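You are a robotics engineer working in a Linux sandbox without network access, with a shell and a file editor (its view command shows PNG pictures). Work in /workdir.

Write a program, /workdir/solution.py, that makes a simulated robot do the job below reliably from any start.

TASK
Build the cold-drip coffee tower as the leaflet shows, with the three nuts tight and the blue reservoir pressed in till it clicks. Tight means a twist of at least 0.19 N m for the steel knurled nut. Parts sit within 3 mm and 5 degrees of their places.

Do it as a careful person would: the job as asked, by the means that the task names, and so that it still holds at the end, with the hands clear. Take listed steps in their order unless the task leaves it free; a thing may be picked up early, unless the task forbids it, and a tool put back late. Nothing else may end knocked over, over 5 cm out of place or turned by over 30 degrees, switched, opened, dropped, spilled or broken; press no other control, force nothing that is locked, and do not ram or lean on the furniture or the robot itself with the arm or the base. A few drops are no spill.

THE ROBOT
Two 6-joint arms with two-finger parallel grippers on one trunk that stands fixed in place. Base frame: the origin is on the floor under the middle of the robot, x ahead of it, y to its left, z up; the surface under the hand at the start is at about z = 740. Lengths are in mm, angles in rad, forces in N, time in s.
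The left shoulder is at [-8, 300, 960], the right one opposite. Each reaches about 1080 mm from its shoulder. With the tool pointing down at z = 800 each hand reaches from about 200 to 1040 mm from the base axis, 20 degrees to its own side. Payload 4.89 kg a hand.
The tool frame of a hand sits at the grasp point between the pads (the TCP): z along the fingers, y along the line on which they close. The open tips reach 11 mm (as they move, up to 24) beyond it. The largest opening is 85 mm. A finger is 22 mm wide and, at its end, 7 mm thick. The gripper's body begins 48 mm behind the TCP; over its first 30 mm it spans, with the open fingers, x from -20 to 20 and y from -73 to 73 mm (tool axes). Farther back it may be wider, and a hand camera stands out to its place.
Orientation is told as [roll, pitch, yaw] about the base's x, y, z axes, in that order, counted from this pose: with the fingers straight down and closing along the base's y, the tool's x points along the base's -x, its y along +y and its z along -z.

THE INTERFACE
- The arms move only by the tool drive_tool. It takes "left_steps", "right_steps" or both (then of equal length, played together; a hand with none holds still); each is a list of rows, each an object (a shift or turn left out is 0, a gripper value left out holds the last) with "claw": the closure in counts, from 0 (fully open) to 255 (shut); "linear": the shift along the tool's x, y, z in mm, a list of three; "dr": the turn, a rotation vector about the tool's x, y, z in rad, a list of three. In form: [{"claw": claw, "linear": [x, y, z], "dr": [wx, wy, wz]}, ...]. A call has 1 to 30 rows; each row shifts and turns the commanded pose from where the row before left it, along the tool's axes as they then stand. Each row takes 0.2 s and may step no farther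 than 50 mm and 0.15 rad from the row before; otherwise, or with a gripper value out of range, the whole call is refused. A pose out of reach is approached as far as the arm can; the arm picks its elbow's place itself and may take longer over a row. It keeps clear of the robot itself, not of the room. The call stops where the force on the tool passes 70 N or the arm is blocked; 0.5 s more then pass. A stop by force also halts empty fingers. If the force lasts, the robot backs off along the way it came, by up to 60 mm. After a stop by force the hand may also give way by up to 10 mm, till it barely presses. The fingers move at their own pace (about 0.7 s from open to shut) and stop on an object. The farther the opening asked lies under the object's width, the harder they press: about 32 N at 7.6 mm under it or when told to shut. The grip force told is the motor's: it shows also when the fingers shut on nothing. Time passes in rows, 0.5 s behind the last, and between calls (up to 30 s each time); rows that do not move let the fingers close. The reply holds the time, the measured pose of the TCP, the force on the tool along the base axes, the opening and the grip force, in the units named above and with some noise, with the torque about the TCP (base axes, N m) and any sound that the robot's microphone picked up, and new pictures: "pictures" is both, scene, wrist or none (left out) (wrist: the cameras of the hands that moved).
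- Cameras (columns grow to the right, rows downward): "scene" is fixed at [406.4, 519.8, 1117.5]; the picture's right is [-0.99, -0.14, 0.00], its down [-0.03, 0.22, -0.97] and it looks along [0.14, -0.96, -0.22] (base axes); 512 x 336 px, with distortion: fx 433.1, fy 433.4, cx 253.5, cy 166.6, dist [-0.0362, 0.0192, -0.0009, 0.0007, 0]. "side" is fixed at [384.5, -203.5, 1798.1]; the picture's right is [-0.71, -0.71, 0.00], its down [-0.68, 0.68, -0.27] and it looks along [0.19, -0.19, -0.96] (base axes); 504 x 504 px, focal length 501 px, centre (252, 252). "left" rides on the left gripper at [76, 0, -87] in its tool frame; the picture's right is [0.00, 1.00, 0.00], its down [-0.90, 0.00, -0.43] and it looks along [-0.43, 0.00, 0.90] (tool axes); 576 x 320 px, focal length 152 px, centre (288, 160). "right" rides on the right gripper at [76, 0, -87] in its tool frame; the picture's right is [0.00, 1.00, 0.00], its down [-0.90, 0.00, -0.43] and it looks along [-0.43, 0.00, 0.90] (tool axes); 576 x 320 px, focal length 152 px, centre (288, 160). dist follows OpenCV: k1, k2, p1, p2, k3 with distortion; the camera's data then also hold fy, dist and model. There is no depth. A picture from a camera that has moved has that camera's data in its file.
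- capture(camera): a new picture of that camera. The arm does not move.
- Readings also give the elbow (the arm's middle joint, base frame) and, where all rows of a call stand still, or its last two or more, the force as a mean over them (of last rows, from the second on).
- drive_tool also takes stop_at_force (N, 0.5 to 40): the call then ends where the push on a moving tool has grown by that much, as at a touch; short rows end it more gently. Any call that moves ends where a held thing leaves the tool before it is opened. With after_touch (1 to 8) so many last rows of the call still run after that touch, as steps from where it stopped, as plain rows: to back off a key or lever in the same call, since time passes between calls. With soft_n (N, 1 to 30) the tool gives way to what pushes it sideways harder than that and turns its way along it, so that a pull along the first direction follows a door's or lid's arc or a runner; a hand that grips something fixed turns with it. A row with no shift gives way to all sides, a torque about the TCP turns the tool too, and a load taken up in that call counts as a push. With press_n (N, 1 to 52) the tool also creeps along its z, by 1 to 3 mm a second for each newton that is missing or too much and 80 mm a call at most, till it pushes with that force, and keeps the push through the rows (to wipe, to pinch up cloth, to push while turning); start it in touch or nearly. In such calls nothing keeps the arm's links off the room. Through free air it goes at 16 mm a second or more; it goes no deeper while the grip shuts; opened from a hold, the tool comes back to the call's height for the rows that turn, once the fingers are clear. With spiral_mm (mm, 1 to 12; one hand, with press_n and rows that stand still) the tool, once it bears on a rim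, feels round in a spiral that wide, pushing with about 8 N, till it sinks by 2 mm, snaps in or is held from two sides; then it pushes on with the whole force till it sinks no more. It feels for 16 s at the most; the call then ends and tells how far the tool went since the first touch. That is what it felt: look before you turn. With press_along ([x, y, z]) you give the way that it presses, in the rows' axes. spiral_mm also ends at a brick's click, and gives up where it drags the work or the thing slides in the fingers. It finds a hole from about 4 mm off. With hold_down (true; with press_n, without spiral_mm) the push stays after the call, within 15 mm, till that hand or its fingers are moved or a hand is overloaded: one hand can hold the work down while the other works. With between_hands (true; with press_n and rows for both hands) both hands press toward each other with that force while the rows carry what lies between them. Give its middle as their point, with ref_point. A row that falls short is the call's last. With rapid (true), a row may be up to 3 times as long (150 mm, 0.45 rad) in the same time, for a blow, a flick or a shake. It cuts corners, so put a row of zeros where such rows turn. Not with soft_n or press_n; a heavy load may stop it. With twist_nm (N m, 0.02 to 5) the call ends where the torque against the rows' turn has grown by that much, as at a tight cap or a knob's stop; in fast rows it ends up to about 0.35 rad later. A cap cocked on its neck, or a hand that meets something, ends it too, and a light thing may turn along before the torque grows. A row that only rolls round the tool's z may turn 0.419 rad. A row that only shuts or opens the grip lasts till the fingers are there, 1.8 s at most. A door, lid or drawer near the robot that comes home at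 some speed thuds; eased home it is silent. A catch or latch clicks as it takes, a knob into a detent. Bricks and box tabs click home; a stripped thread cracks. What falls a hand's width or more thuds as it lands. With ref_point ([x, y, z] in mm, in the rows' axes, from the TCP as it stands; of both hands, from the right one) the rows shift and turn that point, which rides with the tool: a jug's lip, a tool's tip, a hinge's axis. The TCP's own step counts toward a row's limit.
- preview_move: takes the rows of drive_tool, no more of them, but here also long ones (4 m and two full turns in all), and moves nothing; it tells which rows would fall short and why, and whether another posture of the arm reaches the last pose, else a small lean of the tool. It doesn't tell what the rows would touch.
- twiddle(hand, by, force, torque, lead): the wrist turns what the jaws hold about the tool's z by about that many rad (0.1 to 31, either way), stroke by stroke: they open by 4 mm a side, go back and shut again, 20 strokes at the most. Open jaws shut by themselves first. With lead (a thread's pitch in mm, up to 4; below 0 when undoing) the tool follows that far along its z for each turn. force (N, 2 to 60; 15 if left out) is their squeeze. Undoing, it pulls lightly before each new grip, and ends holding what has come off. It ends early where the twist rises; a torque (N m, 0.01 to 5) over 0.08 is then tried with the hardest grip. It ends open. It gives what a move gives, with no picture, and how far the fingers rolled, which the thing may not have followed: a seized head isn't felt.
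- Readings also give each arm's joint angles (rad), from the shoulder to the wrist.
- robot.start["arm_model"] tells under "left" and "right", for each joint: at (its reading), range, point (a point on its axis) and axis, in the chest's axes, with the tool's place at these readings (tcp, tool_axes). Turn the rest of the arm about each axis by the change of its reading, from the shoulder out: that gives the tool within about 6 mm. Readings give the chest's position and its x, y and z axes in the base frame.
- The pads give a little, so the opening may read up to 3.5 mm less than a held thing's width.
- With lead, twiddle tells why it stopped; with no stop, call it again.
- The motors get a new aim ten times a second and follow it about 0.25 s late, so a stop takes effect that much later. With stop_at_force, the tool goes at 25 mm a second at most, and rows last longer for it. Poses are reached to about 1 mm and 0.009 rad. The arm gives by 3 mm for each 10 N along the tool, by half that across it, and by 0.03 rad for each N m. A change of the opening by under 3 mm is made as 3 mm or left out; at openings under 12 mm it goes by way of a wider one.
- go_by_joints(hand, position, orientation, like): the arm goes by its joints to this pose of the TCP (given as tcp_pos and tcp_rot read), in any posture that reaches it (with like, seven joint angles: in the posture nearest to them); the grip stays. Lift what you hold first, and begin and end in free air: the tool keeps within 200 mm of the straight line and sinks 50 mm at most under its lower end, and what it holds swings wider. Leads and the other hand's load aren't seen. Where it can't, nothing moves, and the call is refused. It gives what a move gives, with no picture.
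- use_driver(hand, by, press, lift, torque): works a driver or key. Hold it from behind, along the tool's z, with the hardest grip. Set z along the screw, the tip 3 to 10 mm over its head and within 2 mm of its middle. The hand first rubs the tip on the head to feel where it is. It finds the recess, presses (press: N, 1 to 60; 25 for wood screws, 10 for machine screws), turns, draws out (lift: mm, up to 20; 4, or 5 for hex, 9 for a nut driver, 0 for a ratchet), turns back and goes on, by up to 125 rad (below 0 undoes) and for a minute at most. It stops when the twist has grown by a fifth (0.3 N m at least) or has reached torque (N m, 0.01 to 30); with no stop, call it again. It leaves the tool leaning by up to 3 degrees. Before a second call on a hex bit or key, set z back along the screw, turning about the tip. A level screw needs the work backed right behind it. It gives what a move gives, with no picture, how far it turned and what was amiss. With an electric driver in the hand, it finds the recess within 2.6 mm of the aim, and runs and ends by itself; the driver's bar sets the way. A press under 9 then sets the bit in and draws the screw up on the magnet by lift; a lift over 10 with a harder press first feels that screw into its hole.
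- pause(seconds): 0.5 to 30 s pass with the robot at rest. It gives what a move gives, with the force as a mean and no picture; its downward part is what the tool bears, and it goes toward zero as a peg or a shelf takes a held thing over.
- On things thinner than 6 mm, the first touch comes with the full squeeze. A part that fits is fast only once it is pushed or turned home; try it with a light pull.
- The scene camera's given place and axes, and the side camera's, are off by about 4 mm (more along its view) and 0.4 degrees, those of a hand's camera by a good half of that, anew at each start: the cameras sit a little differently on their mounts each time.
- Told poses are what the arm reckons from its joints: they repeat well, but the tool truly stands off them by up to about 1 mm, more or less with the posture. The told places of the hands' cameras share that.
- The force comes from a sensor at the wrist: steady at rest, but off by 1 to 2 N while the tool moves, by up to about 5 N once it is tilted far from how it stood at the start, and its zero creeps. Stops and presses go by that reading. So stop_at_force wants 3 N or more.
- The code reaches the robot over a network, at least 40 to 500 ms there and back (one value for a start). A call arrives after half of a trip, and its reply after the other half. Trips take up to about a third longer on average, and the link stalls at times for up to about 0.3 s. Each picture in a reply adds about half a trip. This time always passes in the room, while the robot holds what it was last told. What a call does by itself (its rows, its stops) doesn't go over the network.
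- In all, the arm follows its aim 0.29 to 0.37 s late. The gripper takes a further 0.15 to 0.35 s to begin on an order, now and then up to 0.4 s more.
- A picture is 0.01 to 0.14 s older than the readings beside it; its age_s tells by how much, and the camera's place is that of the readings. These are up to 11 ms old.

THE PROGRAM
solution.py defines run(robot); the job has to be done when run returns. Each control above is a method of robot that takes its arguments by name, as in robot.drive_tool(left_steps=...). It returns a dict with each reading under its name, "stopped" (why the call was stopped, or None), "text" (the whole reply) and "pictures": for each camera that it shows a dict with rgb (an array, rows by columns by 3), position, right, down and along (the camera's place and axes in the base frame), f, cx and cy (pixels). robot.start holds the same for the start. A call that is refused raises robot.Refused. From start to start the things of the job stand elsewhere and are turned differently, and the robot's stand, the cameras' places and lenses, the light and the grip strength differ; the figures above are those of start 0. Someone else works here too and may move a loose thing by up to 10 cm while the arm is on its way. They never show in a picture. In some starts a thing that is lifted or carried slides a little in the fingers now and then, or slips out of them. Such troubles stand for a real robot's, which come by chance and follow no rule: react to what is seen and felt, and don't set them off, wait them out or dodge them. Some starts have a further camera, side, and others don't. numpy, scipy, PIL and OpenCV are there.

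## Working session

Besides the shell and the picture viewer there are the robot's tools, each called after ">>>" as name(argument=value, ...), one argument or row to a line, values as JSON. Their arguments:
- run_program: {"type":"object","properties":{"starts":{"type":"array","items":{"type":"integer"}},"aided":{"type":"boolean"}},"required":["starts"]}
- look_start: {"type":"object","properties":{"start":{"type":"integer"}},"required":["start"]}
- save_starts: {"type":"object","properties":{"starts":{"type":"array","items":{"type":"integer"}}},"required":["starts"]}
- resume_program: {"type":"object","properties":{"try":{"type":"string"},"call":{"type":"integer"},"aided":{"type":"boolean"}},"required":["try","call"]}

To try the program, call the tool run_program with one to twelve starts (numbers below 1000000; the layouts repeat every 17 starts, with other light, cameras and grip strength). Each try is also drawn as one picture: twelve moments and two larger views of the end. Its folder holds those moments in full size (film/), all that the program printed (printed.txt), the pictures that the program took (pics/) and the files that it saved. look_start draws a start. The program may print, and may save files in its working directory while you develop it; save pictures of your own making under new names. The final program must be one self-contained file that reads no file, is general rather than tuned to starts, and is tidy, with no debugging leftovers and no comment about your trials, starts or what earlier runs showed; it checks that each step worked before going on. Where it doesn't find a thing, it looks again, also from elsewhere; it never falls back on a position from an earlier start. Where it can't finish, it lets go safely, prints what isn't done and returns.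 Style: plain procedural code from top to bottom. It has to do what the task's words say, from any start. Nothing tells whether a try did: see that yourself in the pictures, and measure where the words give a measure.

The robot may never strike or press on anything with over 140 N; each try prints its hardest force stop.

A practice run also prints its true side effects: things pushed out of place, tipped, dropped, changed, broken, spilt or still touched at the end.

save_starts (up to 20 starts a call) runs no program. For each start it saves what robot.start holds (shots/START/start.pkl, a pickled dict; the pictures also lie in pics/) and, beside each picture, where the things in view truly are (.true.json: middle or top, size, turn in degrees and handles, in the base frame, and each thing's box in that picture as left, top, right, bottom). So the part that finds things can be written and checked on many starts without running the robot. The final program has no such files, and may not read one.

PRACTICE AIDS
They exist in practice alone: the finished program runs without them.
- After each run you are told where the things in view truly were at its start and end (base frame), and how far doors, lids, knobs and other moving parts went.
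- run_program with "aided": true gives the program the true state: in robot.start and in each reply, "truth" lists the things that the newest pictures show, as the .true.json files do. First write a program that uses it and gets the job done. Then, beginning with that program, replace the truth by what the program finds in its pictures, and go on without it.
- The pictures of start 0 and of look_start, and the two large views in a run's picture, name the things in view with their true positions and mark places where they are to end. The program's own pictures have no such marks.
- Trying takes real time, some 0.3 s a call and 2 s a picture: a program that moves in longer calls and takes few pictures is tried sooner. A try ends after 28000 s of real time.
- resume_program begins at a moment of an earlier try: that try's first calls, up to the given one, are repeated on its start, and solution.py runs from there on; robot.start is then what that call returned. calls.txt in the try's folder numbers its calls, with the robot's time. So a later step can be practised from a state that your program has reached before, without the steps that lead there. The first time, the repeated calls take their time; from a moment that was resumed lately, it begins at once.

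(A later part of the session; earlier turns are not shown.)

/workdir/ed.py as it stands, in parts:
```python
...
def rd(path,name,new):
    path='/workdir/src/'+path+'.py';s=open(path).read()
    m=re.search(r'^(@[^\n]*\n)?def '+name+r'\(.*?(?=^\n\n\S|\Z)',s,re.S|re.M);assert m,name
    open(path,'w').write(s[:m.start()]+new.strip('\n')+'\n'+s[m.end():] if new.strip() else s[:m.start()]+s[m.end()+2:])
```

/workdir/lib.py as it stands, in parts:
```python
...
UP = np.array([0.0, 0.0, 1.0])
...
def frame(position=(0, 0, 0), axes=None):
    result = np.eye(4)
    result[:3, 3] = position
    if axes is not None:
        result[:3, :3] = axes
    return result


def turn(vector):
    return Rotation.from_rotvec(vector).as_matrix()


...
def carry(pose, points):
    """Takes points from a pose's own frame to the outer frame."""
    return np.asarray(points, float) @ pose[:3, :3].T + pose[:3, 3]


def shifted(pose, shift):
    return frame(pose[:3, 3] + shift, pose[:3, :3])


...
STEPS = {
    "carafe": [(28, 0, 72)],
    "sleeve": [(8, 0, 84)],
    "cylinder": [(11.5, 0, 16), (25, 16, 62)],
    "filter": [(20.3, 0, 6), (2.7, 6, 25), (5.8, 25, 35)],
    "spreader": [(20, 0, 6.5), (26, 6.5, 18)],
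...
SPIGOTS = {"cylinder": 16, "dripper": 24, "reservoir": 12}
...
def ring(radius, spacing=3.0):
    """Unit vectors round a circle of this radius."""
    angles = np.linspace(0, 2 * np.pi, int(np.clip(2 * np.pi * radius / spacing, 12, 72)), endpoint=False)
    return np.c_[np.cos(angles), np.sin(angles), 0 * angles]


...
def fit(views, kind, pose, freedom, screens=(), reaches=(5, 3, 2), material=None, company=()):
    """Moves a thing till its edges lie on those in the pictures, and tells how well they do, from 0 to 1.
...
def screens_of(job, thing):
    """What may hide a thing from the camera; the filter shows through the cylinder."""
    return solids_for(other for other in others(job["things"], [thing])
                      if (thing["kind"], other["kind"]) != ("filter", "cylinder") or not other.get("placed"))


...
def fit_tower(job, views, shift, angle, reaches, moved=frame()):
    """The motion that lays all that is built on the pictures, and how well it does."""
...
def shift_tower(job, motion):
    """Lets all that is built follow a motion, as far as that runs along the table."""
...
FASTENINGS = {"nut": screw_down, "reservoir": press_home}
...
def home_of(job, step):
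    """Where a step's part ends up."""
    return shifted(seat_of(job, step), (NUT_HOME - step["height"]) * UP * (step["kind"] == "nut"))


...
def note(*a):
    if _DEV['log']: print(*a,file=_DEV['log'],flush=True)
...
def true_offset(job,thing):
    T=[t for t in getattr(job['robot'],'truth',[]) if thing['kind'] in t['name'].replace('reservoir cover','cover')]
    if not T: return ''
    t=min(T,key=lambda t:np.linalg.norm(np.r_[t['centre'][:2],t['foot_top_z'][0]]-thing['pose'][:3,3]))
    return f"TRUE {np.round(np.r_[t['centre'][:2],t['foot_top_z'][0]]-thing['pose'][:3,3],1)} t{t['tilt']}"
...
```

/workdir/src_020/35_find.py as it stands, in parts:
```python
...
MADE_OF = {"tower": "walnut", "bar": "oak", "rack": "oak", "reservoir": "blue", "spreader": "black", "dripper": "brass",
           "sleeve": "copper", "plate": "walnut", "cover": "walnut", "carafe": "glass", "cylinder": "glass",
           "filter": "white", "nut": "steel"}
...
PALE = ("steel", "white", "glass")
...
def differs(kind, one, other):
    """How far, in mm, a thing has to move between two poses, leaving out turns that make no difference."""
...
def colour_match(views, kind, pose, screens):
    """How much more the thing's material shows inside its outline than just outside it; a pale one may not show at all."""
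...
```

```bash
cd /workdir && cat src/30_see.py src/40_world.py; cat tseat2.py; cat summ.py
```

```text
# ---------------------------------------------------------------- pictures

CAMERA = frame([75.75, 0, -87.1], np.array([[0, -0.9029, -0.4298], [1, 0, 0], [0, -0.4298, 0.9029]]))
# Edges of one open finger in the tool frame; they show how the camera really sits on its mount.
FINGER_EDGES = np.array([
    [-10.98, 42.63, 5.12, -10.99, 42.6, -23.32], [7.56, 42.63, 10.5, -2.41, 42.55, 10.51],
    [9.55, 14.59, -48.52, 9.45, 9.29, -48.47], [13.56, 30.9, -47.43, 13.54, 21.9, -57.98],
    [17.61, 30.31, -66.42, 16.98, 39.16, -56.14], [-11.13, 61.29, -42.07, -13.68, 61.04, -56.12],
    [11.62, 70.99, -64.24, 11.81, 73.43, -43.65], [7.02, 66.78, -33.76, 6.81, 62.68, -32.06],
    [7.02, 55.71, -21.23, 6.78, 55.9, -12.2]]).reshape(-1, 2, 3)
BLUR_BIAS = 0.35  # pixels by which blur may make a thing look wider or slimmer all round


def project(view, points):
    """Columns and rows of points in a view; points behind the camera land far outside."""
    local = (points - view["pose"][:3, 3]) @ view["pose"][:3, :3]
    return np.where(local[..., 2:] > 5, view["f"] * local[..., :2] / np.maximum(local[..., 2:], 5), 1e4) + view["middle"]


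def sample(image, pixels, how=cv2.INTER_LINEAR):
    """The image at these (column, row) places; zero outside."""
    flat = pixels.reshape(-1, 2).astype(np.float32)
    padded = np.resize(flat, ((len(flat) // 256 + 1) * 256, 2)).reshape(-1, 256, 2)
    values = cv2.remap(image, padded, None, how).reshape((-1,) + image.shape[2:])
    return values[:len(flat)].reshape(pixels.shape[:-1] + image.shape[2:])


def lens_of(picture):
    return {"f": picture["f"], "middle": np.array([picture["cx"], picture["cy"]]) - 0.5}


def find_mount(pictures):
    """The camera's true pose on the tool, from where the open fingers show in its pictures."""
    grey = gaussian_filter(np.mean([picture["rgb"].mean(2) for picture in pictures], 0), 0.7)
    ends = np.concatenate([FINGER_EDGES, (FINGER_EDGES * [1, -1, 1])[:, ::-1]])
    points = ends[:, :1] + np.linspace(0, 1, 7)[:, None] * (ends[:, 1:] - ends[:, :1])

    def mount(error):
        return CAMERA @ frame(error[:3], turn(error[3:6] / 1000))

    def expected(error):
        pixels = project(dict(lens_of(pictures[0]), pose=mount(error)), points)
        return pixels, unit(pixels[:, -1:] - pixels[:, :1])[..., ::-1] * [-1, 1]

    def misfit(error, found):
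        pixels, normals = expected(error)
        return np.r_[(((found - pixels) * normals).sum(-1) - error[6]).ravel() / 0.25, error / [2, 2, 4, 3, 3, 3, 0.3]]

    def settle(error):
        for reach in (12, 6, 4, 2, 2):
            pixels, normals = expected(error)
            offsets = np.arange(-reach, reach + 0.01, 0.1)
            across = pixels[:, :, None] + normals[:, :, None] * offsets[:, None]
            rise = np.gradient(map_coordinates(grey, [across[..., 1], across[..., 0]], mode="nearest"), axis=-1)
            result = least_squares(misfit, error, loss="soft_l1", args=(pixels + normals * offsets[rise.argmax(-1)][..., None],))
            error = result.x
        return result

    starts = [[0, down, ahead, 0, 0, 0, 0] for down in (-2.5, 0, 2.5) for ahead in (-8, -4, 0, 4, 8)]
    return mount(min((settle(np.array(start, float)) for start in starts), key=lambda result: result.cost).x)


def make_view(picture, mount, opening):
    """A picture with the camera's true pose and a mask of what the gripper leaves open."""
    told = frame(picture["position"], np.stack([picture["right"], picture["down"], picture["along"]], 1))
    view = dict(lens_of(picture), pose=mount, rgb=cv2.GaussianBlur(picture["rgb"].astype(np.float32), (0, 0), 0.6))
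    view["open"] = np.zeros(picture["rgb"].shape[:2], np.uint8)
    view["open"][3:-3, 3:-3] = 1
    balls = hand_balls(round(min(opening, 85)))
    depths = (balls[:, :3] - mount[:3, 3]) @ mount[:3, 2]
    for pixel, radius, depth in zip(project(view, balls[:, :3]), balls[:, 3], depths):
        if depth > radius + 12:
            size = view["f"] * (radius + 3) / depth
            cv2.circle(view["open"], tuple(np.round(pixel).astype(int).tolist()), int(size + 1), 0, -1)
    slot = [[-11, side * min(opening / 2 - 1.5, 10), z] for side, z in ((1, 40), (1, -34), (-1, -34), (-1, 40))]
    if opening > 8:
        cv2.fillConvexPoly(view["open"], np.round(project(view, np.array(slot))).astype(np.int32), 1)
    view["free"] = view["open"]
    view["pose"] = told @ np.linalg.inv(CAMERA) @ mount
    return view


def in_sight(view, points, screens):
    """Which points the view shows, past the gripper and these solids."""
    shown = sample(view["open"], project(view, points), cv2.INTER_NEAREST) > 0
    if shown.any():
        eye, middle = view["pose"][:3, 3], points[shown].mean(0)
        size = np.linalg.norm(points[shown] - middle, axis=1).max()
        for solid in screens:
            toward = solid["pose"][:3, 3] - eye
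            foot = np.clip(toward @ (middle - eye) / np.sum((middle - eye) ** 2), 0, 1) * (middle - eye)
            if np.linalg.norm(toward - foot) < size + np.linalg.norm(solid["half"]):
                shown &= first_hit(solid, eye, points, -0.3) >= 1
    return shown


def edges_across(view, pixels, normals, reach):
    """Offsets (in pixels) and strengths of the edges met along the normals; a change of hue outweighs a shadow."""
    offsets = np.arange(-reach - 1, reach + 1.01, 0.5)
    colours = sample(view["rgb"], pixels[:, None] + offsets[:, None] * normals[:, None], cv2.INTER_CUBIC)
    change, level = colours[:, 2:] - colours[:, :-2], colours[:, 1:-1] + 4
    brighter = (change * unit(level)).sum(-1)
    size = np.sqrt(np.maximum(16 * (change ** 2).sum(-1) - 15 * brighter ** 2, 0))
    before, peak, after = size[:, :-2], size[:, 1:-1], size[:, 2:]
    found = (peak > before) & (peak >= after)
    nudge = np.where(found, 0.25 * (before - after) / np.minimum(before + after - 2 * peak, -1e-6), 0)
    contrast = peak / (np.linalg.norm(level[:, 1:-1], axis=-1) + 40)
    return offsets[2:-2] + nudge, found * contrast ** 2 / (contrast ** 2 + 0.07 ** 2)


def border_across(view, material, pixels, normals, reach):
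    """Where, along outward normals, a material ends, judged by how much of it lies on them."""
    across = pixels[:, None] + np.arange(0.5 - reach, reach)[:, None] * normals[:, None]
    free = sample(view["free"], across, cv2.INTER_NEAREST)
    filled = np.minimum(1.5 * sample(view["shows"][material], across), 1)
    return ((filled - 0.5) * free).sum(1, keepdims=True), free.mean(1, keepdims=True) ** 4


def on_silhouette(kind, pose, eye, points, ways):
    """For edge points, the points just beside them as the eye sees it, and whether those are off the thing."""
    beside = points + 3.0 * unit(ways - unit(points - eye) * (ways * unit(points - eye)).sum(1, keepdims=True))
    return beside, np.isinf(np.min([first_hit(solid, eye, beside, 1.5) for solid in solids_at(kind, pose)], 0))


def evidence_for(views, members, screens, reach, material):
    """For the members' edge points in all views: the edges found near them and how a shift or turn would move them."""
    rows = []
    for view, (kind, pose) in product(views, members):
        eye = view["pose"][:3, 3]
        points, directions, ways = outline(kind, pose, eye)
        shown = in_sight(view, points, screens)
        if material:
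            shown &= on_silhouette(kind, pose, eye, points, ways)[1]
        if shown.sum() >= 8:
            points = points[shown]
            pixels = project(view, points)
            normals = unit(project(view, points + 0.1 * directions[shown]) - pixels)[:, ::-1] * [-1, 1]
            pull = np.einsum("nij,nj->ni", project(view, points[:, None] + 0.1 * np.eye(3)) - pixels[:, None], normals) / 0.1
            sign = np.where((pull * ways[shown]).sum(1, keepdims=True) < 0, -1, 1)
            normals, pull = sign * normals, sign * pull
            found = border_across(view, material, pixels, normals, reach) if material \
                else edges_across(view, pixels, normals, reach)
            rows.append(found + (np.c_[pull, np.cross(points - middle_of(*members[0]), pull)],))
    return [np.concatenate(column) for column in zip(*rows)]


def fit(views, kind, pose, freedom, screens=(), reaches=(5, 3, 2), material=None, company=()):
    """Moves a thing till its edges lie on those in the pictures, and tells how well they do, from 0 to 1.

    Each row of freedom is a shift and a turn by which the thing may well be off. With a material, its patches
    are matched instead, which is rougher but works from farther off. Things in its company move with it."""
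    score, total, start = 0.0, np.zeros(len(freedom) + 1), np.linalg.inv(pose)
    for reach in reaches:
        others = [(thing["kind"], pose @ start @ thing["pose"]) for thing in company]
        own = [solid for member in [(kind, pose)] + others for solid in solids_at(*member)] if company else []
        evidence = evidence_for(views, [(kind, pose)] + others, list(screens) + own, reach, material)
        if not evidence:
            return pose, 0.0
        offsets, strengths, pulls = evidence
        pulls, step = np.c_[pulls @ freedom.T, np.full(len(pulls), BLUR_BIAS)], np.zeros(len(total))
        offsets = offsets - BLUR_BIAS * total[-1]
        for width in [reach] if material else np.geomspace(reach / 2, max(reach / 5, 0.5), 6):
            weights = strengths * np.exp(-0.5 * ((offsets - (pulls @ step)[:, None]) / width) ** 2)
            weights /= weights.sum(1, keepdims=True) + 0.3
            trust = (4.0 if material else 0.25) / width ** 2
            step = np.linalg.solve(trust * pulls.T * weights.sum(1) @ pulls + np.eye(len(step)),
                                   trust * pulls.T @ (weights * offsets).sum(1) - total)
        total += step
        motion, middle = step[:-1] @ freedom, middle_of(kind, pose)
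        pose = frame(middle + motion[:3], turn(motion[3:])) @ shifted(pose, -middle)
        score = (strengths * np.exp(-0.5 * ((offsets - (pulls @ step)[:, None]) / 0.6) ** 2)).max(1).mean()
    return pose, score


SLIDING = np.diag([5.0, 5, 0, 0, 0, 0.1])[[0, 1, 5]]
TUMBLING = np.diag([5.0, 5, 5, 0.15, 0.15, 0.15])




# ---------------------------------------------------------------- what stands where

SAFE_HEIGHT = TABLE + 112
ROBOT_BODY = [block(frame([0, 0, 400]), (180, 600, 400)), block(frame([0, 0, 950]), (190, 250, 200))]


def built(job):
    """The base and what has been fitted to it, in that order."""
    return [thing for thing in job["things"] if thing.get("placed")]


def loose_things(job):
    return [thing for thing in others(job["things"], [job["held"]]) if not thing.get("placed")]


def loose_parts(job):
    return [thing for thing in loose_things(job) if thing["kind"] not in FURNITURE]


def missing(job):
    kinds = list(KIT)
    for thing in job["things"][1:]:
        kinds.remove(thing["kind"])
    return kinds


def others(things, without):
    return [thing for thing in things if not any(thing is other for other in without)]


def forget(job, things):
    job["things"] = others(job["things"], things)


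def bench_top(foot):
    return block(frame(foot + [150, 0, -400]), (510, 900, 400))


def room_solids(job):
    """The walls, the leaflet, the next kit with its leaflet and its tall axle, and the robot's body."""
    foot = job["home"]
    leaflets = [job.get("leaflet", frame(foot + [LEAFLET_FOOT - 12, -170, 0])), frame(foot + [LEAFLET_FOOT - 6, 400, 0])]
    return ROBOT_BODY + [block(frame(foot + [0, WALL - 100, 260]), (2000, 100, 1000)),
                         block(frame(foot + [500, 0, 260]), (100, 2000, 1000)), drum(frame(foot + [212, 159, 0]), 16, 0, 155)] \
        + [block(leaflet @ frame(axes=turn([0, 0.465, 0])) @ frame([22, 0, 155]), (22, 220, 160)) for leaflet in leaflets] \
        + [block(frame(foot + [NEIGHBOUR[0] + 260, NEIGHBOUR[1] + 300 + back, 0]), (260, 300, height))
           for back, height in ((0, 45), (60, 100), (140, 170))]


def surroundings(job, without=(), tight=False):
    """The solids round some things: those that may be passed closely, and those that are given more room."""
    firm, loose = [bench_top(job["home"])], room_solids(job)
    for thing in others(job["things"], without):
        if thing.get("placed") and thing["kind"] == "cylinder":
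            firm.append(drum(thing["pose"], *STEPS["cylinder"][1], bore=CYLINDER_BORE))
        else:
            (firm if tight or thing.get("placed") or thing["kind"] in ("plate", "bar") else loose).extend(solids_for([thing]))
    return firm, loose


def safe_height(job):
    """Above this height only the tower is met; while its place is in doubt, the hand keeps above it too."""
    if not job["tower_in_doubt"]:
        return SAFE_HEIGHT
    return max(carry(thing["pose"], CREASES[thing["kind"]][:, 0])[:, 2].max() for thing in built(job)) + 35


def solids_of(job):
    """What is kept clear of on the way: the room, the tower, and all the space that loose things may fill."""
    return room_solids(job) + [bench_top(job["home"] + (safe_height(job) - 14 - TABLE) * UP)] + solids_for(built(job))


def screens_of(job, thing):
    """What may hide a thing from the camera; the filter shows through the cylinder."""
    return solids_for(other for other in others(job["things"], [thing])
                      if (thing["kind"], other["kind"]) != ("filter", "cylinder") or not other.get("placed"))


def skin_points(kind):
    if kind not in STEPS:
        return CREASES[kind][::2, 0]
    return np.concatenate([radius * ring(radius, 9) + z * UP for radius, low, high in STEPS[kind]
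                           for z in np.linspace(low, high, int((high - low) / 12) + 2)])


def loaded_balls(opening, kind=None, pose_in_tool=None):
    """Balls that cover the hand and what it holds."""
    if kind is None:
        return hand_balls(round(opening))
    points = carry(pose_in_tool, skin_points(kind))
    return np.concatenate([hand_balls(round(opening)), np.c_[points, np.ones(len(points))]])


def carried_balls(job):
    held = job["held"]
    return loaded_balls(min(gap(job), 85), *([held["kind"], held["in_tool"]] if held else []))


def rise_to_safety(tool, balls, height=SAFE_HEIGHT):
    """How far the tool has to rise till all of it is above the loose things."""
    return max(height - (carry(tool, balls[:, :3])[:, 2] - balls[:, 3]).min(), 0)
from rp import *
import re,collections
R=collections.defaultdict(list)
for run in sys.argv[1:]:
    txt=open(f'runs/{run}/log.txt').read().split('== step ')[1:]
    for i,t in enumerate(txt):
        m=re.findall(r'  opened[^\n]*\n(?:  feel[^\n]*\n)*  pic (\d+)\n  tower (\S+).*\n  tower.*\n  seen',t)
        st=L.LEAFLET[i];k=st['kind']
        if not m or st['rod'] is not None or k=='plate': continue
        n=int(m[-1][0]);d=load(run,n);job=d['job'];v=d['view'];home=L.home_of(job,st)
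        th=dict(kind=k,pose=home,placed=True);S=L.screens_of(job,th);F=np.diag([1,1,1.5,.03,.03,.005])
        job['things'].append(th);mo,sc=L.fit_tower(job,[v],1.5,.01,(4,3,2));job['things'].pop()
        def rate(g,F):
            p,s=L.fit([v],k,g,F,S,(4,3,2));return s+.5*L.colour_match([v],k,p,S),L.differs(k,p,mo@home),np.degrees(np.arccos(min(p[2,2],1)))
        a=rate(mo@home,F);r=max(L.STEPS[k])[0];z=L.SPIGOTS.get(k,6.5 if k in('spreader','cover') else 0)
        T=[]
        for way in L.ring(0)[::2]:
            piv=L.carry(mo@home,z*L.UP)+r*way;g=L.frame(piv,L.turn(.16*np.cross(L.UP,way)))@L.shifted(mo@home,-piv);T.append(rate(g,np.diag([1.5,1.5,1.5,.05,.05,.005])))
        T=[t for t in T if t[2]>5] or [(0,0,0)];b=max(T)
        R[k].append((run[2:],*a,b[0]-a[0],*b[1:]))
for k,r in R.items():
    A=np.array([x[1:] for x in r]);q=lambda x:np.round(np.percentile(x,[0,50,90,100]),2)
    print(k,len(r),'score',q(A[:,0]),'d',q(A[:,1]),'tilt',q(A[:,2]),'gain',q(A[:,3]))
    print('    worst',[(x[0],*np.round(x[1:],2).tolist()) for x in sorted(r,key=lambda x:-x[4])[:3]])
import re,sys,glob
for run in sys.argv[1:]:
    txt=open(f'runs/{run}/log.txt').read().split('== step ');o=[re.search(r'sharpness (\S+)',txt[0]).group(1)]
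    for t in txt[1:]:
        i=t.split()[0];f=[]
        p=len(re.findall('  poke',t));w=len(re.findall(r'down \S+T',t));ih=re.findall(r'-> #(\d+) \+(\S+) \[(.*?)\] a(\S+)',t);pics=len(re.findall('  pic ',t))
        if p>2: f.append(f'pk{p}')
        if w>2: f.append(f'w{w}')
        for a,b,c,d in ih:
            n=sum(float(x)**2 for x in c.split())**.5
            if n>1.5 or float(d)>.03: f.append(f'ih#{a}:{n:.0f}/{d[1:]}+{b[1:]}')
        for m in re.findall(r'!! \w+: (.*)',t): f.append('!'+('slip' if 'left the tool' in m else ''.join(x[0] for x in m.split()[2:]) if m.startswith('the ') else m[:14]))
        if 'push ' in t: f.append('PUSH')
        s=re.findall(r'seat \[(.*?)\]',t)
        if s and i!='6' and abs(float(s[-1].split()[2]))>2: f.append('z'+s[-1].split()[2])
        if len(re.findall('  seen ',t))>1: f.append('relook')
        if f: o.append(f"{i}:"+','.join(f))
    print(run[4:].replace('start','s'),' '.join(o))
```

```bash
cd /workdir && cat ed.py && cat dev_main.py && cat dev_hooks.py && awk '/== step 7 /,/== step 8 /' runs/021_start39/log.txt
```

```text
import re
def sub(path,old,new,count=1):
    path='/workdir/src/'+path+'.py';s=open(path).read();assert old in s,(path,old[:60]);open(path,'w').write(s.replace(old,new,count))
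def rd(path,name,new):
    path='/workdir/src/'+path+'.py';s=open(path).read()
    m=re.search(r'^(@[^\n]*\n)?def '+name+r'\(.*?(?=^\n\n\S|\Z)',s,re.S|re.M);assert m,name
    open(path,'w').write(s[:m.start()]+new.strip('\n')+'\n'+s[m.end():] if new.strip() else s[:m.start()]+s[m.end()+2:])


class _Spy:
    def __init__(s,r): s.r=r;s.start=r.start;s.Refused=r.Refused;s.calls=0;s.truth={}
    def __getattr__(s,n):
        f=getattr(s.r,n)
        def g(**k):
            s.calls+=1;o=f(**k)
            if 'truth' in o: s.truth=o['truth']
            return o
        return g
def _state(job):
    return _pk.loads(_pk.dumps({k:([{a:b for a,b in t.items() if a!='all'} for t in v] if k=='things' else v) for k,v in job.items() if k not in('robot','reply','held','view')}))
_run,_snap,_do=run,snap,do_step
_PICS=[]
def snap(job):
    p=_snap(job);h=job['held']
    _pk.dump(dict(pic=p,tool=here(job),gap=gap(job),state=_state(job),held=[t is h for t in job['things']].index(True) if h else None,truth=job['robot'].truth,call=job['robot'].calls),open(f"p{_DEV['n']:03d}.pkl",'wb'));_DEV['n']+=1
    if len(job['things'])>1: note(f"  pic {_DEV['n']-1}")
    return p
def do_step(job,step):
    i=[s is step for s in LEAFLET].index(True)
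    _pk.dump(_state(job),open(f'state{i}.pkl','wb'));note(f"== step {i} call {job['robot'].calls}")
    _do(job,step)
def run(robot):
    try: _run2(robot)
    except BaseException as e:
        import traceback;note('CRASH',traceback.format_exc()[-900:]);print('CRASH',repr(e)[:150])
def _run2(robot):
    np.set_printoptions(precision=3,suppress=True,linewidth=200)
    _DEV['log']=open('log.txt','w');spy=_Spy(robot)
    cfg=eval(open('/workdir/resume.txt').read() or 'None') if _os.path.exists('/workdir/resume.txt') else None
    import builtins
    global print
    def print(*a,**k):
        builtins.print(*a,**k)
        if 'file' not in k: builtins.print('!!',*a,file=_DEV['log'],flush=True)
    if not cfg: return _run(spy)
    folder,first,last,calls=cfg;spy.calls=calls
    job=_pk.load(open(f'/workdir/runs/{folder}/state{first}.pkl','rb'));job.update(robot=spy,reply=robot.start,held=None);job.setdefault("aim",here(job));job.setdefault("heard","");job.setdefault("tower_in_doubt",False)
    for step in LEAFLET[first:last+1]: do_step(job,step)


import pickle as _pk, os as _os
_DEV={'log':None,'n':0}
def note(*a):
    if _DEV['log']: print(*a,file=_DEV['log'],flush=True)
def describe(job):
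    return ' '.join(f"{t['kind'][:3]}{t['score']:.2f}"+(f"t{np.degrees(np.arccos(min(t['pose'][2,2],1))):.0f}" if t['pose'][2,2]<.999 else '') for t in job['things'] if not t.get('placed'))
def extra(job):
    return ' | '.join(l for l in job['reply']['text'].split('\n') if not any(w in l for w in ('tcp','left_','elbow','chest','joint','_force','time')))
def true_offset(job,thing):
    T=[t for t in getattr(job['robot'],'truth',[]) if thing['kind'] in t['name'].replace('reservoir cover','cover')]
    if not T: return ''
    t=min(T,key=lambda t:np.linalg.norm(np.r_[t['centre'][:2],t['foot_top_z'][0]]-thing['pose'][:3,3]))
    return f"TRUE {np.round(np.r_[t['centre'][:2],t['foot_top_z'][0]]-thing['pose'][:3,3],1)} t{t['tilt']}"
def dev_trouble(job):
    import sys,traceback
    if isinstance(sys.exc_info()[1],ValueError): note('VALUEERROR',traceback.format_exc()[-900:])
    _DEV['troubles']=_DEV.get('troubles',0)+1
    if _DEV['troubles']>_DEV.get('most',14) or job['reply']['time']>_DEV.get('until',3300): raise SystemExit('dev abort')
def dev_drop(job,hold):
    if _DEV.get('drop'): _DEV['drop'](job,hold)
== step 7 call 322
spreader park 30 8/8 [ 628. -508.  740.] tilt 0 t=817
  pic 82
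  confirm 0.68 0.69 0.87 [-0.2 -0.3 -0.2]
  pic 83
  way up 1 0.62 0.41
  confirm 0.63 0.64 0.75 [-0.1 -1.  -0.3]
  grip gap 51.7 of 52 [1.59 0.62 2.31]
  pic 84
  in hand 0.80 [-0.1 -0.4  0.2]
  pic 85
  in hand 0.74 [-0.   0.  -0.2]
  feel [1.2 0.4 6.2] [ 0.6 -0.2  0.1] stopped in row
  opened 65.7 [ 0.46 -0.13 -0.28]
spreader final 0 10/7 [533. -54. 740.] tilt 0 t=865
  pic 86
  confirm 0.51 0.50 0.63 [ 0.5 -0.1 -0.1]
  pic 87
  way up 1 0.59 0.40
  confirm 0.68 0.70 0.68 [1.4 0.5 0. ]
  grip gap 51.3 of 52 [0.92 0.18 1.06]
  pic 88
  in hand 0.97 [ 0.4  0.2 -0.6]
  pic 89
  in hand 0.47 [-0.2 -0.  -0.1] -> #4 +0.11 [ 0.1  0.1 -7.2] a0.00
  tower 0.58 [-0.6  0.1 -0.5] [-0.     0.001  0.004]
  receiver 0.72 [0.4 0.6 0. ]
  pic 90
  in hand 0.69 [0.  0.1 0. ] -> #2 +0.05 [-1.6 -0.  -0.5] a0.00
  tower 0.58 [ 0.2 -0.2 -0.5] [ 0.     0.001 -0.004]
  receiver 0.70 [ 0.1  0.7 -0. ]
  poke [ 0.  -0.1 -4.5]
  feel [-0.1 -0.2  5.7] [ 0.9 -0.1  1.7] stopped in row
  down -0.5T
  seat [-0.1 -0.1 -0.5]
  opened 58.5 [ 0.5  -0.33  1.32]
  pic 91
  tower 0.58 [-0.   0.1 -0.3] [-0.     0.    -0.001]
  tower 0.58 [-0.   0.1 -0.2] [-0.001  0.    -0.002]
  seen 0.93 rest 0.93 [-1.8  1.  -0.3] 2.1
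  seated TRUE [-2.6  0.5 -0.5] t10
== step 8 call 364
```

```bash
cd /workdir && cat src/50_plan.py src/55_choose.py
```

```text
# ---------------------------------------------------------------- choosing grips

HANDLES = {"carafe": [0], "sleeve": [0], "cylinder": [1], "filter": [2, 0], "spreader": [1], "nut": [1], "dripper": [2],
           "reservoir": [1], "cover": [2, 1]}
LEANS = [sign * lean for lean in (0, 15, 30, 38, 46, 56, 70, 90, 110, 130, 150, 180) for sign in (1, -1)][1:-1]
WIDER_TO_TAKE, WIDER_IF_TIGHT, WIDER_TO_LET_GO = 13.0, 8.0, 6.0
LEAST_ROOM, AMPLE_ROOM = 5.0, 10.0


def pinch_faces(kind):
    """Where the pads can pinch a kind of thing: the width there, the points that they may touch, the tool's yaws."""
    if kind == "plate":
        x, z = np.meshgrid(np.arange(30, 56.5, 1.0), np.arange(0, 12.5, 1.0))
        return [(28.0, np.c_[x.ravel(), 0 * x.ravel(), z.ravel()], (0, 180), [[x, 0, z] for x in (44, 50) for z in (8, 10, 12, 14)])]
    return [(2 * radius, np.outer(np.arange(low, high + 0.1, 0.5), UP), (0,),
             np.outer(np.linspace(high - 3.5, low + 5, int(np.ceil((high - low - 8.5) / 13)) + 1), UP))
            for radius, low, high in (STEPS[kind][index] for index in HANDLES[kind])]


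def pad_places(kind, width, axes, spots):
    """Where the tool may stand for a pinch, each with what that costs: the pads' middles on a spot, or only their corners."""
    tip = finger_tip(width)
    for spot in spots:
        awkward = 0.1 * abs(spot[2] - 66) if kind == "sleeve" else 0.015 * spot[2]
        for side, depth in [(0, 5.5), (0, 9), (0, 15)] + {"carafe": [(-6, 15), (6, 15)], "filter": [(0, 3.5)]}.get(kind, []):
            yield spot - axes @ [side, 0, tip - depth], 0.12 * abs(depth - 15) + 0.1 * abs(side) + awkward
    if kind in STEPS and 0.4 < abs(axes[0, 2]) < 0.99:
        corners, across = np.array([[11, 0, tip], [-11, 0, tip]]) @ axes.T, np.sign(axes[0, 2]) * np.eye(3)[0]
        end = 2 if axes[2, 2] < 0 else STEPS[kind][-1][2] - 2
        yield end * UP - corners[np.argmax(corners[:, 2] * axes[2, 2])], 2.5
        for spot in spots if width < 30 else ():
            yield spot + (width / 2 - 2) * across - corners[np.argmax(corners @ across)], 2.0 + 0.015 * spot[2]


@lru_cache(maxsize=None)
def grips_for(kind):
    """The ways to hold a kind of thing, as tool poses in its own frame, the best first."""
    grips = []
    for number, (width, face, yaws, spots) in enumerate(pinch_faces(kind)):
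        tip, balls = finger_tip(width), hand_balls(round(width + 4))
        for yaw, lean in product(yaws, LEANS):
            tools = []
            for place, cost in pad_places(kind, width, tool_axes(yaw, lean), np.array(spots)):
                tool = frame(place, tool_axes(yaw, lean))
                local = carry(np.linalg.inv(tool), face)
                touched = face[(np.abs(local[:, 0]) < 10) & (local[:, 2] < tip - 1) & (local[:, 2] > tip - 36)]
                room = min((distance_to(solid, carry(tool, balls[:, :3])) - balls[:, 3]).min() for solid in SOLIDS[kind])
                if len(touched) and np.ptp(touched[:, 2]) >= 4 and room > 1.2 and all(apart(tool, other)[0] > 1.5 for other in tools):
                    tools.append(tool)
                    end_on = np.exp(-((lean + 38) / 18) ** 2)  # the camera looks along the thing and cannot see it slide
                    cost += 0.025 * abs(lean) + 0.15 * max(20 - np.linalg.norm(np.ptp(touched, axis=0)), 0) + 2 * number + 2.5 * end_on
                    grips.append({"tool": tool, "width": width, "lean": lean, "cost": cost})
    return sorted(grips, key=lambda grip: grip["cost"])


def same_poses(kind, pose):
    """The poses in which a thing looks the same as in this one."""
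    poses = [spun(pose, angle) for angle in range(0, 360, 15 if kind in STEPS else 120)]
    if kind == "sleeve" and pose[2, 2] < 0.9:
        poses += [upended(kind, pose) for pose in poses]
    return np.array(poses)


def room_for(tools, opening, world):
    balls = hand_balls(round(min(opening, 85)))
    return np.minimum(clearance(tools, balls, world[0], AMPLE_ROOM - 3.5) + 3.5, clearance(tools, balls, world[1], AMPLE_ROOM))


def way_out(tool, back, rise):
    """Poses from the tool's pose on: first back along the fingers, then straight up."""
    drawn_back = shifted(tool, -back * tool[:3, 2])
    return [tool] + line(tool, drawn_back, 8)[:int(back)] + line(drawn_back, shifted(drawn_back, rise * UP), 10)


def best_hold(kind, pose, grip, wider, world, least_rise=0.0, skews=(0,)):
    """The best pose of the tool for this grip on a thing, with a clear way to it from above; None if there is none.

    With a skew (degrees) the fingers come at a slant to a lying thing, and swing it round as they shut."""
    poses, width = same_poses(kind, pose), grip["width"]
    pads = (poses @ grip["tool"] @ [0, 0, finger_tip(width) - 6, 1])[:, :3]
    poses = np.array([spun(frame(pad), skew) @ shifted(same, -pad) for skew in skews for same, pad in zip(poses, pads)])
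    tools = poses @ grip["tool"]
    joints = joints_for(tools)
    strain = 0.25 * np.abs(joints[:, 5]) + 0.6 * np.abs(joints[:, 4] - 1.5) + 4 * np.maximum(np.abs(joints[:, 5]) - 2.6, 0) \
        + 0.1 * np.abs(np.repeat(skews, len(pads)))
    tips = tools @ np.array([[x, y * (width + wider + 14) / 2, finger_tip(width), 1] for x in (-11, 11) for y in (-1, 1)]).T
    likely, rooms = (tools[:, 2, 2] < 0.3) & (tips[:, 2].min(1) > TABLE) & ~np.isnan(strain), np.full(len(tools), -99.0)
    rooms[likely] = room_for(tools[likely], width + wider, world)
    opening, best = min(width + wider, 85), None
    for index in np.argsort(np.nan_to_num(strain, nan=99) - rooms)[:5]:
        if rooms[index] < LEAST_ROOM or (best and best["worth"] >= rooms[index] - strain[index]):
            break
        tool = tools[index]
        rise = max(rise_to_safety(tool, loaded_balls(width, kind, np.linalg.inv(grip["tool"]))), least_rise)
        for back in (0, 30):
            way = way_out(tool, back, rise)
            if clearance(way, hand_balls(round(opening)), solids_at(kind, pose)).min() > 1.0:
                room = min(room_for(way, opening, world).min(), room_for(way_out(tool, 0, rise), width, world).min())
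                if room >= LEAST_ROOM and (not best or room - strain[index] > best["worth"]):
                    best = {"pose": poses[index], "turned": np.linalg.inv(pose) @ poses[index], "opening": opening,
                            "back": back, "rise": rise, "room": room, "worth": room - strain[index]}
                break
    return best


def plan_move(grips, take, put):
    """The best of these grips that works at both ends of a move. Each end gives the hold for a grip, or None."""
    best = None
    for grip in grips:
        if best and grip["cost"] > best["grip"]["cost"] + 0.5 * (2 * AMPLE_ROOM - best["take"]["room"] - best["put"]["room"]):
            break
        end = put(grip)
        start = end and (not best or end["worth"] + AMPLE_ROOM - grip["cost"] > best["worth"]) and take(grip)
        if start and (not best or start["worth"] + end["worth"] - grip["cost"] > best["worth"]):
            best = {"grip": grip, "take": start, "put": end, "worth": start["worth"] + end["worth"] - grip["cost"]}
    return best


def holds_at(kind, pose, wider, world, least_rise=0.0, skews=(0,)):
    """A function that gives the best hold of each grip on a thing at this pose, and remembers it."""
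    known, tilt = {}, np.degrees(np.arccos(np.clip(pose[2, 2], -1, 1)))

    def hold(grip):
        if id(grip) not in known:
            hopeless = kind != "sleeve" and abs(abs(grip["lean"]) - tilt) > 100
            known[id(grip)] = None if hopeless else best_hold(kind, pose, grip, wider, world, least_rise, skews)
        return known[id(grip)]
    return hold


# ---------------------------------------------------------------- choosing what to move

def step_for(kind, onto, height, entry, rod=None, fall=0, poke=3):
    """A part, the kind of thing that takes it, its height over the table, and how far above that it enters.

    It may go on one of the rods, be let go a little above its seat, or need a firmer poke (N) to enter."""
    return {"kind": kind, "onto": onto, "height": height, "entry": entry, "rod": rod, "fall": fall, "poke": poke}


LEAFLET = [step_for("carafe", "tower", 14, 8)] \
    + [step_for("sleeve", "tower", 22, ROD_TOP - 22, rod) for rod in range(3)] \
    + [step_for("plate", "tower", 106, ROD_TOP - 106), step_for("cylinder", "plate", 102, 16),
       step_for("filter", "cylinder", 122, 42, fall=8), step_for("spreader", "cylinder", 157.5, 6.5)] \
    + [step_for("sleeve", "tower", 118, ROD_TOP - 118, rod) for rod in range(3)] \
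    + [step_for("plate", "tower", 202, ROD_TOP - 202)] \
    + [step_for("nut", "tower", ROD_TOP - 5.5, 5.5, rod, poke=5) for rod in range(3)] \
    + [step_for("dripper", "plate", 190, 13), step_for("reservoir", "dripper", 220, 12, poke=10),
       step_for("cover", "reservoir", 291.5, 6.5)]
NUT_HOME, NUT_TORQUE = 214.0, 0.3
SHOVE = 55.0


def receiver_of(job, step):
    return [thing for thing in built(job) if thing["kind"] == step["onto"]][-1]


def seat_of(job, step):
    place = receiver_of(job, step)["pose"] @ (frame() if step["rod"] is None else ARMS[step["rod"]])
    return frame([*place[:2, 3], TABLE + step["height"]], tower_pose(job)[:3, :3])


def ways_to_put(job, step):
    """A function that gives the hold at a step's seat for each grip. A nut has to be held along its axis."""
    kind, seat = step["kind"], shifted(seat_of(job, step), step["fall"] * UP)
    holds = holds_at(kind, seat, WIDER_TO_LET_GO, surroundings(job), 230 if kind == "carafe" else step["entry"] + 22)
    return lambda grip: None if kind == "nut" and grip["lean"] else holds(grip)


def ways_to_take(job, thing, tight, without=()):
    """A function that gives the hold on a thing for each grip. In a tight place it tries narrower and slanted ones.

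    Grips at a lean that has failed again and again are left out."""
    kind, pose, world = thing["kind"], thing["pose"], surroundings(job, [thing, *without], tight)
    straight = holds_at(kind, pose, WIDER_IF_TIGHT if tight else WIDER_TO_TAKE, world)
    slanted = holds_at(kind, pose, 20, world, skews=(-25, 25))

    def hold(grip):
        if job["failed"].count((kind, grip["lean"])) > 1 + tight:
            return None
        return straight(grip) or (slanted(grip) if tight and abs(pose[2, 2]) < 0.7 else None)
    return hold


def free_spots(job, thing):
    """Places on the bench with the most room round them, and well away from the wall."""
    spots = floor_grid(job["home"][:2] + [BENCH_FRONT + 70, WALL + 120], job["home"][:2] + [LEAFLET_FOOT - 60, 170], 15)
    spots = spots[on_bench(job["home"], spots)]
    firm, loose = surroundings(job, [thing])
    room = np.min([distance_to(solid, spots + 10 * UP) for solid in firm[1:] + loose], 0)
    worth = np.minimum(room, 110) - 0.5 * np.maximum(job["home"][1] + WALL + 240 - spots[:, 1], 0) \
        - 0.5 * np.maximum(430 - spots[:, 0], 0) - 1000 * (room < (80 if thing["kind"] == "plate" else 50))
    chosen = []
    for index in np.argsort(-worth):
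        if worth[index] > -500 and len(chosen) < 4 and all(np.linalg.norm(spots[index] - spot) > 70 for spot in chosen):
            chosen.append(spots[index])
    return chosen


def parking_poses(job, thing):
    """Steady poses for a thing on free parts of the bench: upright ones first, then lying ones.

    A squat part that stood on its head is laid on its side from a little above, as the fingers reach the bench first."""
    kind, spots = thing["kind"], free_spots(job, thing)
    above = 4 if kind in SQUAT and thing["pose"][2, 2] < -0.9 else 0
    upright = [spun(frame(), yaw) for yaw in range(0, 120 if kind == "plate" else 1, 30) if kind not in ("dripper", "reservoir")]
    lying = [spun(frame(), yaw) @ frame(axes=turn([0, tilt, 0]))
             for tilt in resting_tilts(kind) if np.sin(tilt) > 0.95 for yaw in range(0, 360, 45)]
    return [shifted(pose, spot - [*middle_of(kind, pose)[:2], lowest(kind, pose) - height])
            for poses, height in ((upright, 0), (lying, above)) for spot in spots for pose in poses]


def plan_parking(job, thing, take, onward=None):
    """A move to a free place from which the thing can go on to its seat, or else can be gripped most nearly from its top."""
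    kind, world = thing["kind"], surroundings(job, [thing])
    grips, stopgaps = [grip for grip in grips_for(kind) if take(grip)], []
    later_grips = [grip for grip in grips_for(kind) if grips and onward and onward(grip)]
    for pose in parking_poses(job, thing) if grips else ():
        holds = holds_at(kind, pose, WIDER_TO_TAKE, world)
        plan = plan_move(grips, take, holds)
        if plan and (not onward or any(map(holds, later_grips))):
            return plan
        if plan:
            steep_first = sorted(grips_for(kind), key=lambda grip: abs(grip["lean"]))
            stopgaps.append((next(abs(grip["lean"]) for grip in steep_first if holds(grip)), plan))
    return min(stopgaps, key=lambda stopgap: stopgap[0])[1] if stopgaps else None


def things_on(job, thing):
    """The loose parts that lie on this one or lean on it."""
    lifted, middle = solids_at(thing["kind"], shifted(thing["pose"], 6 * UP)), middle_of(thing["kind"], thing["pose"])
    return [other for other in others(loose_parts(job), [thing]) if middle_of(other["kind"], other["pose"])[2] > middle[2]
            and min(distance_to(solid, carry(other["pose"], skin_points(other["kind"]))).min() for solid in lifted) < 0]


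def in_the_way(job, thing, tight):
    """The loose parts that keep the hand from a thing."""
    parts = others(loose_parts(job), [thing])
    take = ways_to_take(job, thing, tight, parts)
    for grip in filter(take, grips_for(thing["kind"])):
        way = way_out(take(grip)["pose"] @ grip["tool"], take(grip)["back"], take(grip)["rise"])
        near = [part for part in parts if clearance(way, hand_balls(round(take(grip)["opening"])), solids_for([part])).min() < LEAST_ROOM]
        if len(near) == 1:
            yield near[0]
            parts = others(parts, near)


def choose_move(job, step):
    """The next move toward a step: the thing to take, the plan for it if any, and whether it goes to its seat."""
    kind, put = step["kind"], ways_to_put(job, step)
    things = sorted((thing for thing in loose_parts(job) if thing["kind"] == kind), key=lambda thing: -thing["score"])
    bare = [thing for thing in things if not things_on(job, thing)]
    for tight in (False, True):
        takes, best = [ways_to_take(job, thing, tight) for thing in bare], None
        for thing, take in zip(bare, takes):
            plan = not (best and best[1]["worth"] > 11) and plan_move(grips_for(kind), take, put)
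            if plan and (not best or plan["worth"] > best[1]["worth"]):
                best = thing, plan, True
        if best:
            return best
        for thing, take in zip(bare, takes):
            plan = plan_parking(job, thing, take, put)
            if plan:
                return thing, plan, False
        for thing in things:
            for other in things_on(job, thing) or in_the_way(job, thing, tight):
                plan = plan_parking(job, other, ways_to_take(job, other, tight))
                if plan:
                    return other, plan, False
    return (things_on(job, things[0]) or things)[0], None, False


def shoves(job, thing, solids):
    """The ways to shove a thing toward free room, the best first: where it is met, the way off it there, the shove."""
    kind, pose = thing["kind"], thing["pose"]
    skin, middle = carry(pose, skin_points(kind)), middle_of(kind, pose)
    ends = carry(pose, np.outer([0, STEPS[kind][-1][2]], UP)) if kind in STEPS and abs(pose[2, 2]) < 0.7 else []
    points = np.array([[*point[:2], skin[:, 2].min()] for point in [middle, *ends]])
    solids = [solid for solid in solids if distance_to(solid, points[0] - 2 * UP) > 1]

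    def freedom(shift):
        x, y, _ = (points + shift - job["home"]).T
        room = np.min([distance_to(solid, points + shift + 8 * UP) for solid in solids], 0)
        return np.mean(np.minimum(room, 30) + 0.2 * np.minimum(y - WALL, 200) + np.minimum(x - BENCH_FRONT, 50))

    found = [(points[0], -way, SHOVE * way) for way in ring(12)]
    for end in points[1:]:
        out = unit(end - points[0])
        found += [(end, out, -SHOVE * turn(angle * UP) @ out) for angle in (0, 0.3, -0.3, 0.6, -0.6)]
    found = [(spot, out, shove) for spot, out, shove in found if freedom(shove) > freedom(0 * UP) + 1
             and min(distance_to(solid, skin + share * shove).min() for solid in solids for share in (0.3, 0.6, 1)) > -1]
    return sorted(found, key=lambda stroke: -freedom(stroke[2]))


def plan_push(job, thing):
    """The start and the end of a stroke by which the shut fingers shove a thing toward free room."""
    world, own, balls = surroundings(job, [thing], True), solids_for([thing]), hand_balls(0)
    slants = [tool_axes(yaw, lean) for lean in (0, 25, -25, 45, -45, 60) for yaw in range(0, 360, 30)]
    for (spot, out, shove), side, axes in product(shoves(job, thing, world[0] + world[1]), (0, 6, -6), slants):
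        hand = balls[:, :3] @ axes.T
        low = hand[:, 2] - balls[:, 3]
        origin = spot + side * np.cross(UP, out) - [*hand[low < low.min() + 7, :2].mean(0), low.min() - 3]
        backs = np.arange(6, 110, 3)[:, None] * out
        gaps = np.min([distance_to(solid, origin + hand + backs[:, None]) - balls[:, 3] for solid in own], (0, 2))
        start = frame(origin + backs[np.argmax(gaps > 3.5)], axes)
        end, rise = shifted(start, shove), rise_to_safety(start, balls)
        if room_for([start, end], 0, world).min() >= LEAST_ROOM and clearance(way_out(start, 0, rise), balls, own).min() > 2 \
                and room_for(way_out(start, 0, rise) + line(start, end) + way_out(end, 0, rise), 0, world).min() >= LEAST_ROOM:
            return start, end
    raise Trouble(f"the fingers cannot get at the {thing['kind']}")
```

```bash
cd /workdir && cp -r src src_021 && grep -n "SPIGOTS" src/*.py && grep -n "def differs" -A12 src/*.py && cat > q.py <<'E'
from ed import *
rd('70_run','seek_on_tower','''
def ways_to_sit(step, home):
    """How a step's part may sit on the tower: at its place, higher up, or cocked on a rim.

    With each pose comes how far its tilt may be off, and by how much it has to show better than the first."""
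    kind = step["kind"]
    for height in np.arange(0, step["entry"] + 15, 6):
        yield shifted(home, height * UP), 0.03, 0.06 * (height > 0)
    for way in ring(0)[::2] if kind in STEPS and step["rod"] is None else ():
        pivot = carry(home, SPIGOTS.get(kind, 0) * UP) + max(STEPS[kind])[0] * way
        yield frame(pivot, turn(0.16 * np.cross(UP, way))) @ shifted(home, -pivot), 0.05, 0.16 if MADE_OF[kind] in PALE else 0.08


def seek_on_tower(job, step, views):
    """Seeks a step's part at its place and round it; gives it as a fitted thing or a loose one, or else None.

    It has to show about as well as the tower does, or somewhat less if it was felt to sit or lies behind glass."""
    kind, home = step["kind"], home_of(job, step)
    part, screens = {"kind": kind, "pose": home, "placed": True}, screens_of(job, {"kind": kind})
    motion, tower_score = max((fit_tower(dict(job, things=job["things"] + added), views, 1.5, 0.01, (4, 3, 2))
                               for added in ([part], [])), key=lambda result: result[1])
    fits = []
    for guess, tilt, margin in ways_to_sit(step, motion @ home):
        pose, score = fit(views, kind, guess, np.diag([1, 1, 1.5, tilt, tilt, 0.005]), screens, (4, 3, 2))
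        fits.append((pose, score + 0.5 * colour_match(views, kind, pose, screens), margin))
    pose, score, _ = max(fits, key=lambda result: result[1] - result[2])
    note(f"  seen {fits[0][1]:.2f} rest {max(s for _, s, _ in fits[1:]):.2f}", np.round(pose[:3, 3] - (motion @ home)[:3, 3], 1), round(differs(kind, pose, motion @ home), 1), f"tilt {np.degrees(np.arccos(min(pose[2, 2], 1))):.1f}")  # dev
    yardstick = max(tower_score, 0.6 * job["sharpness"])
    if differs(kind, pose, motion @ home) < 3.5 and pose[2, 2] > np.cos(np.radians(5)) and (job["fastened"] or kind not in FASTENINGS):
        if score < yardstick * (0.7 if job["fastened"] else 0.8 if kind == "filter" else 1.0):
            return None
        shift_tower(job, motion)
        note("  seated", true_offset(job, dict(part, pose=home_of(job, step))))  # dev
        return dict(part, pose=home_of(job, step))
    return {"kind": kind, "pose": pose, "score": score, "inspected": True} if score > 1.1 * yardstick else None
''')
E
python3 q.py; grep -n "^PALE\|^MADE_OF" -A3 src/35_find.py; cat rp.py; ls runs | tail -40
```

```text
src/05_parts.py:18:SPIGOTS = {"cylinder": 16, "dripper": 24, "reservoir": 12}
src/35_find.py:268:    body = carry(pose, body[body[:, 2] > SPIGOTS.get(kind, 0)])
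src/35_find.py:302:    holder, places, height = ("rack", RACK_PEGS, 12) if kind == "sleeve" else ("bar", BAR_HOLES, 26 - SPIGOTS.get(kind, 0))
src/35_find.py:304:            if thing["kind"] == holder and (kind == "sleeve" or kind in SPIGOTS)]
src/35_find.py:194:def differs(kind, one, other):
src/35_find.py-195-    """How far, in mm, a thing has to move between two poses, leaving out turns that make no difference."""
src/35_find.py-196-    if kind in STEPS:
src/35_find.py-197-        ends = np.outer([0, STEPS[kind][-1][2]], UP)
src/35_find.py-198-        rim = STEPS[kind][-1][0] * np.linalg.norm(one[:3, 2] - other[:3, 2])
src/35_find.py-199-        return max(np.linalg.norm(carry(one, ends) - carry(other, ends), axis=1).max(), rim)
src/35_find.py-200-    corners = CREASES[kind][::7, 0]
src/35_find.py-201-    turns = (0, 180) if kind in ("bar", "rack") else (0, 120, 240)
src/35_find.py-202-    return min(np.linalg.norm(carry(one, corners) - carry(spun(other, angle), corners), axis=1).max() for angle in turns)
src/35_find.py-203-
src/35_find.py-204-
src/35_find.py-205-def colour_match(views, kind, pose, screens):
src/35_find.py-206-    """How much more the thing's material shows inside its outline than just outside it; a pale one may not show at all."""
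18:MADE_OF = {"tower": "walnut", "bar": "oak", "rack": "oak", "reservoir": "blue", "spreader": "black", "dripper": "brass",
19-           "sleeve": "copper", "plate": "walnut", "cover": "walnut", "carafe": "glass", "cylinder": "glass",
20-           "filter": "white", "nut": "steel"}
21-FURNITURE = ("tower", "bar", "rack")
22:PALE = ("steel", "white", "glass")
23-CELL, LEVELS = 4.0, 28
24-LEAST_MATCH, GOOD_MATCH = 0.5, 0.7
25-# The bench, from where the base is set out: its front edge, the leaflet's foot, the wall and the next kit's near corner.
from viz import *
def load(run,n):
    d=pickle.load(open(f'/workdir/runs/{run}/p{n:03d}.pkl','rb'));j=d['state']
    if int(run[:3])<18 and 'mat' in j: j['mat']=(j['mat']+4)*np.exp([.175,.186,.179])-4
    j.setdefault('sharpness',.6);j.setdefault('tower_in_doubt',False);j['held']=j['things'][d['held']] if d['held'] is not None else None
    if j['held']: j['held']['pose']=d['tool']@j['held']['in_tool']
    d['view']=L.view_of(j,d['pic'],d['gap']);d['job']=j
    return d
def crop(view,things,box=(168,60,408,260),k=2.6,gain=1.5,screens=True):
    x0,y0,x1,y1=box;im=cv2.convertScaleAbs(cv2.resize(view['rgb'][y0:y1,x0:x1,::-1].copy(),None,fx=k,fy=k,interpolation=cv2.INTER_CUBIC),alpha=gain)
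    for t in things:
        P=L.outline(t['kind'],t['pose'],view['pose'][:3,3])[0];P=P[L.in_sight(view,P,L.solids_for([o for o in things if o is not t]))]
        for q in (L.project(view,P)-[x0,y0]+.5)*k-.5: cv2.circle(im,(int(q[0]*8),int(q[1]*8)),6,(0,255,0),-1,cv2.LINE_AA,3)
    return im
def show(run,ns,cols=2,**k):
    ims=[]
    for n in ns:
        d=load(run,n);ims.append(crop(d['view'],[t for t in d['job']['things']],**k));cv2.putText(ims[-1],str(n),(3,14),0,.5,(255,255,0),1)
    sheet(ims,cols)
if __name__=='__main__': show(sys.argv[1],list(map(int,sys.argv[2:])))
018_start2
018_start26
018_start29
018_start3
018_start4
018_start6
018_start7
018_start8
019_start17
019_start18
019_start2
019_start22
019_start27
019_start28
019_start31
019_start36
019_start41
019_start42
019_start7
019_start8
020_start39
020_start48
020_start51
020_start53
020_start55
020_start58
020_start60
020_start62
020_start64
020_start67
021_start39
021_start56
021_start68
021_start69
021_start70
021_start71
021_start73
021_start75
021_start77
021_start81
```

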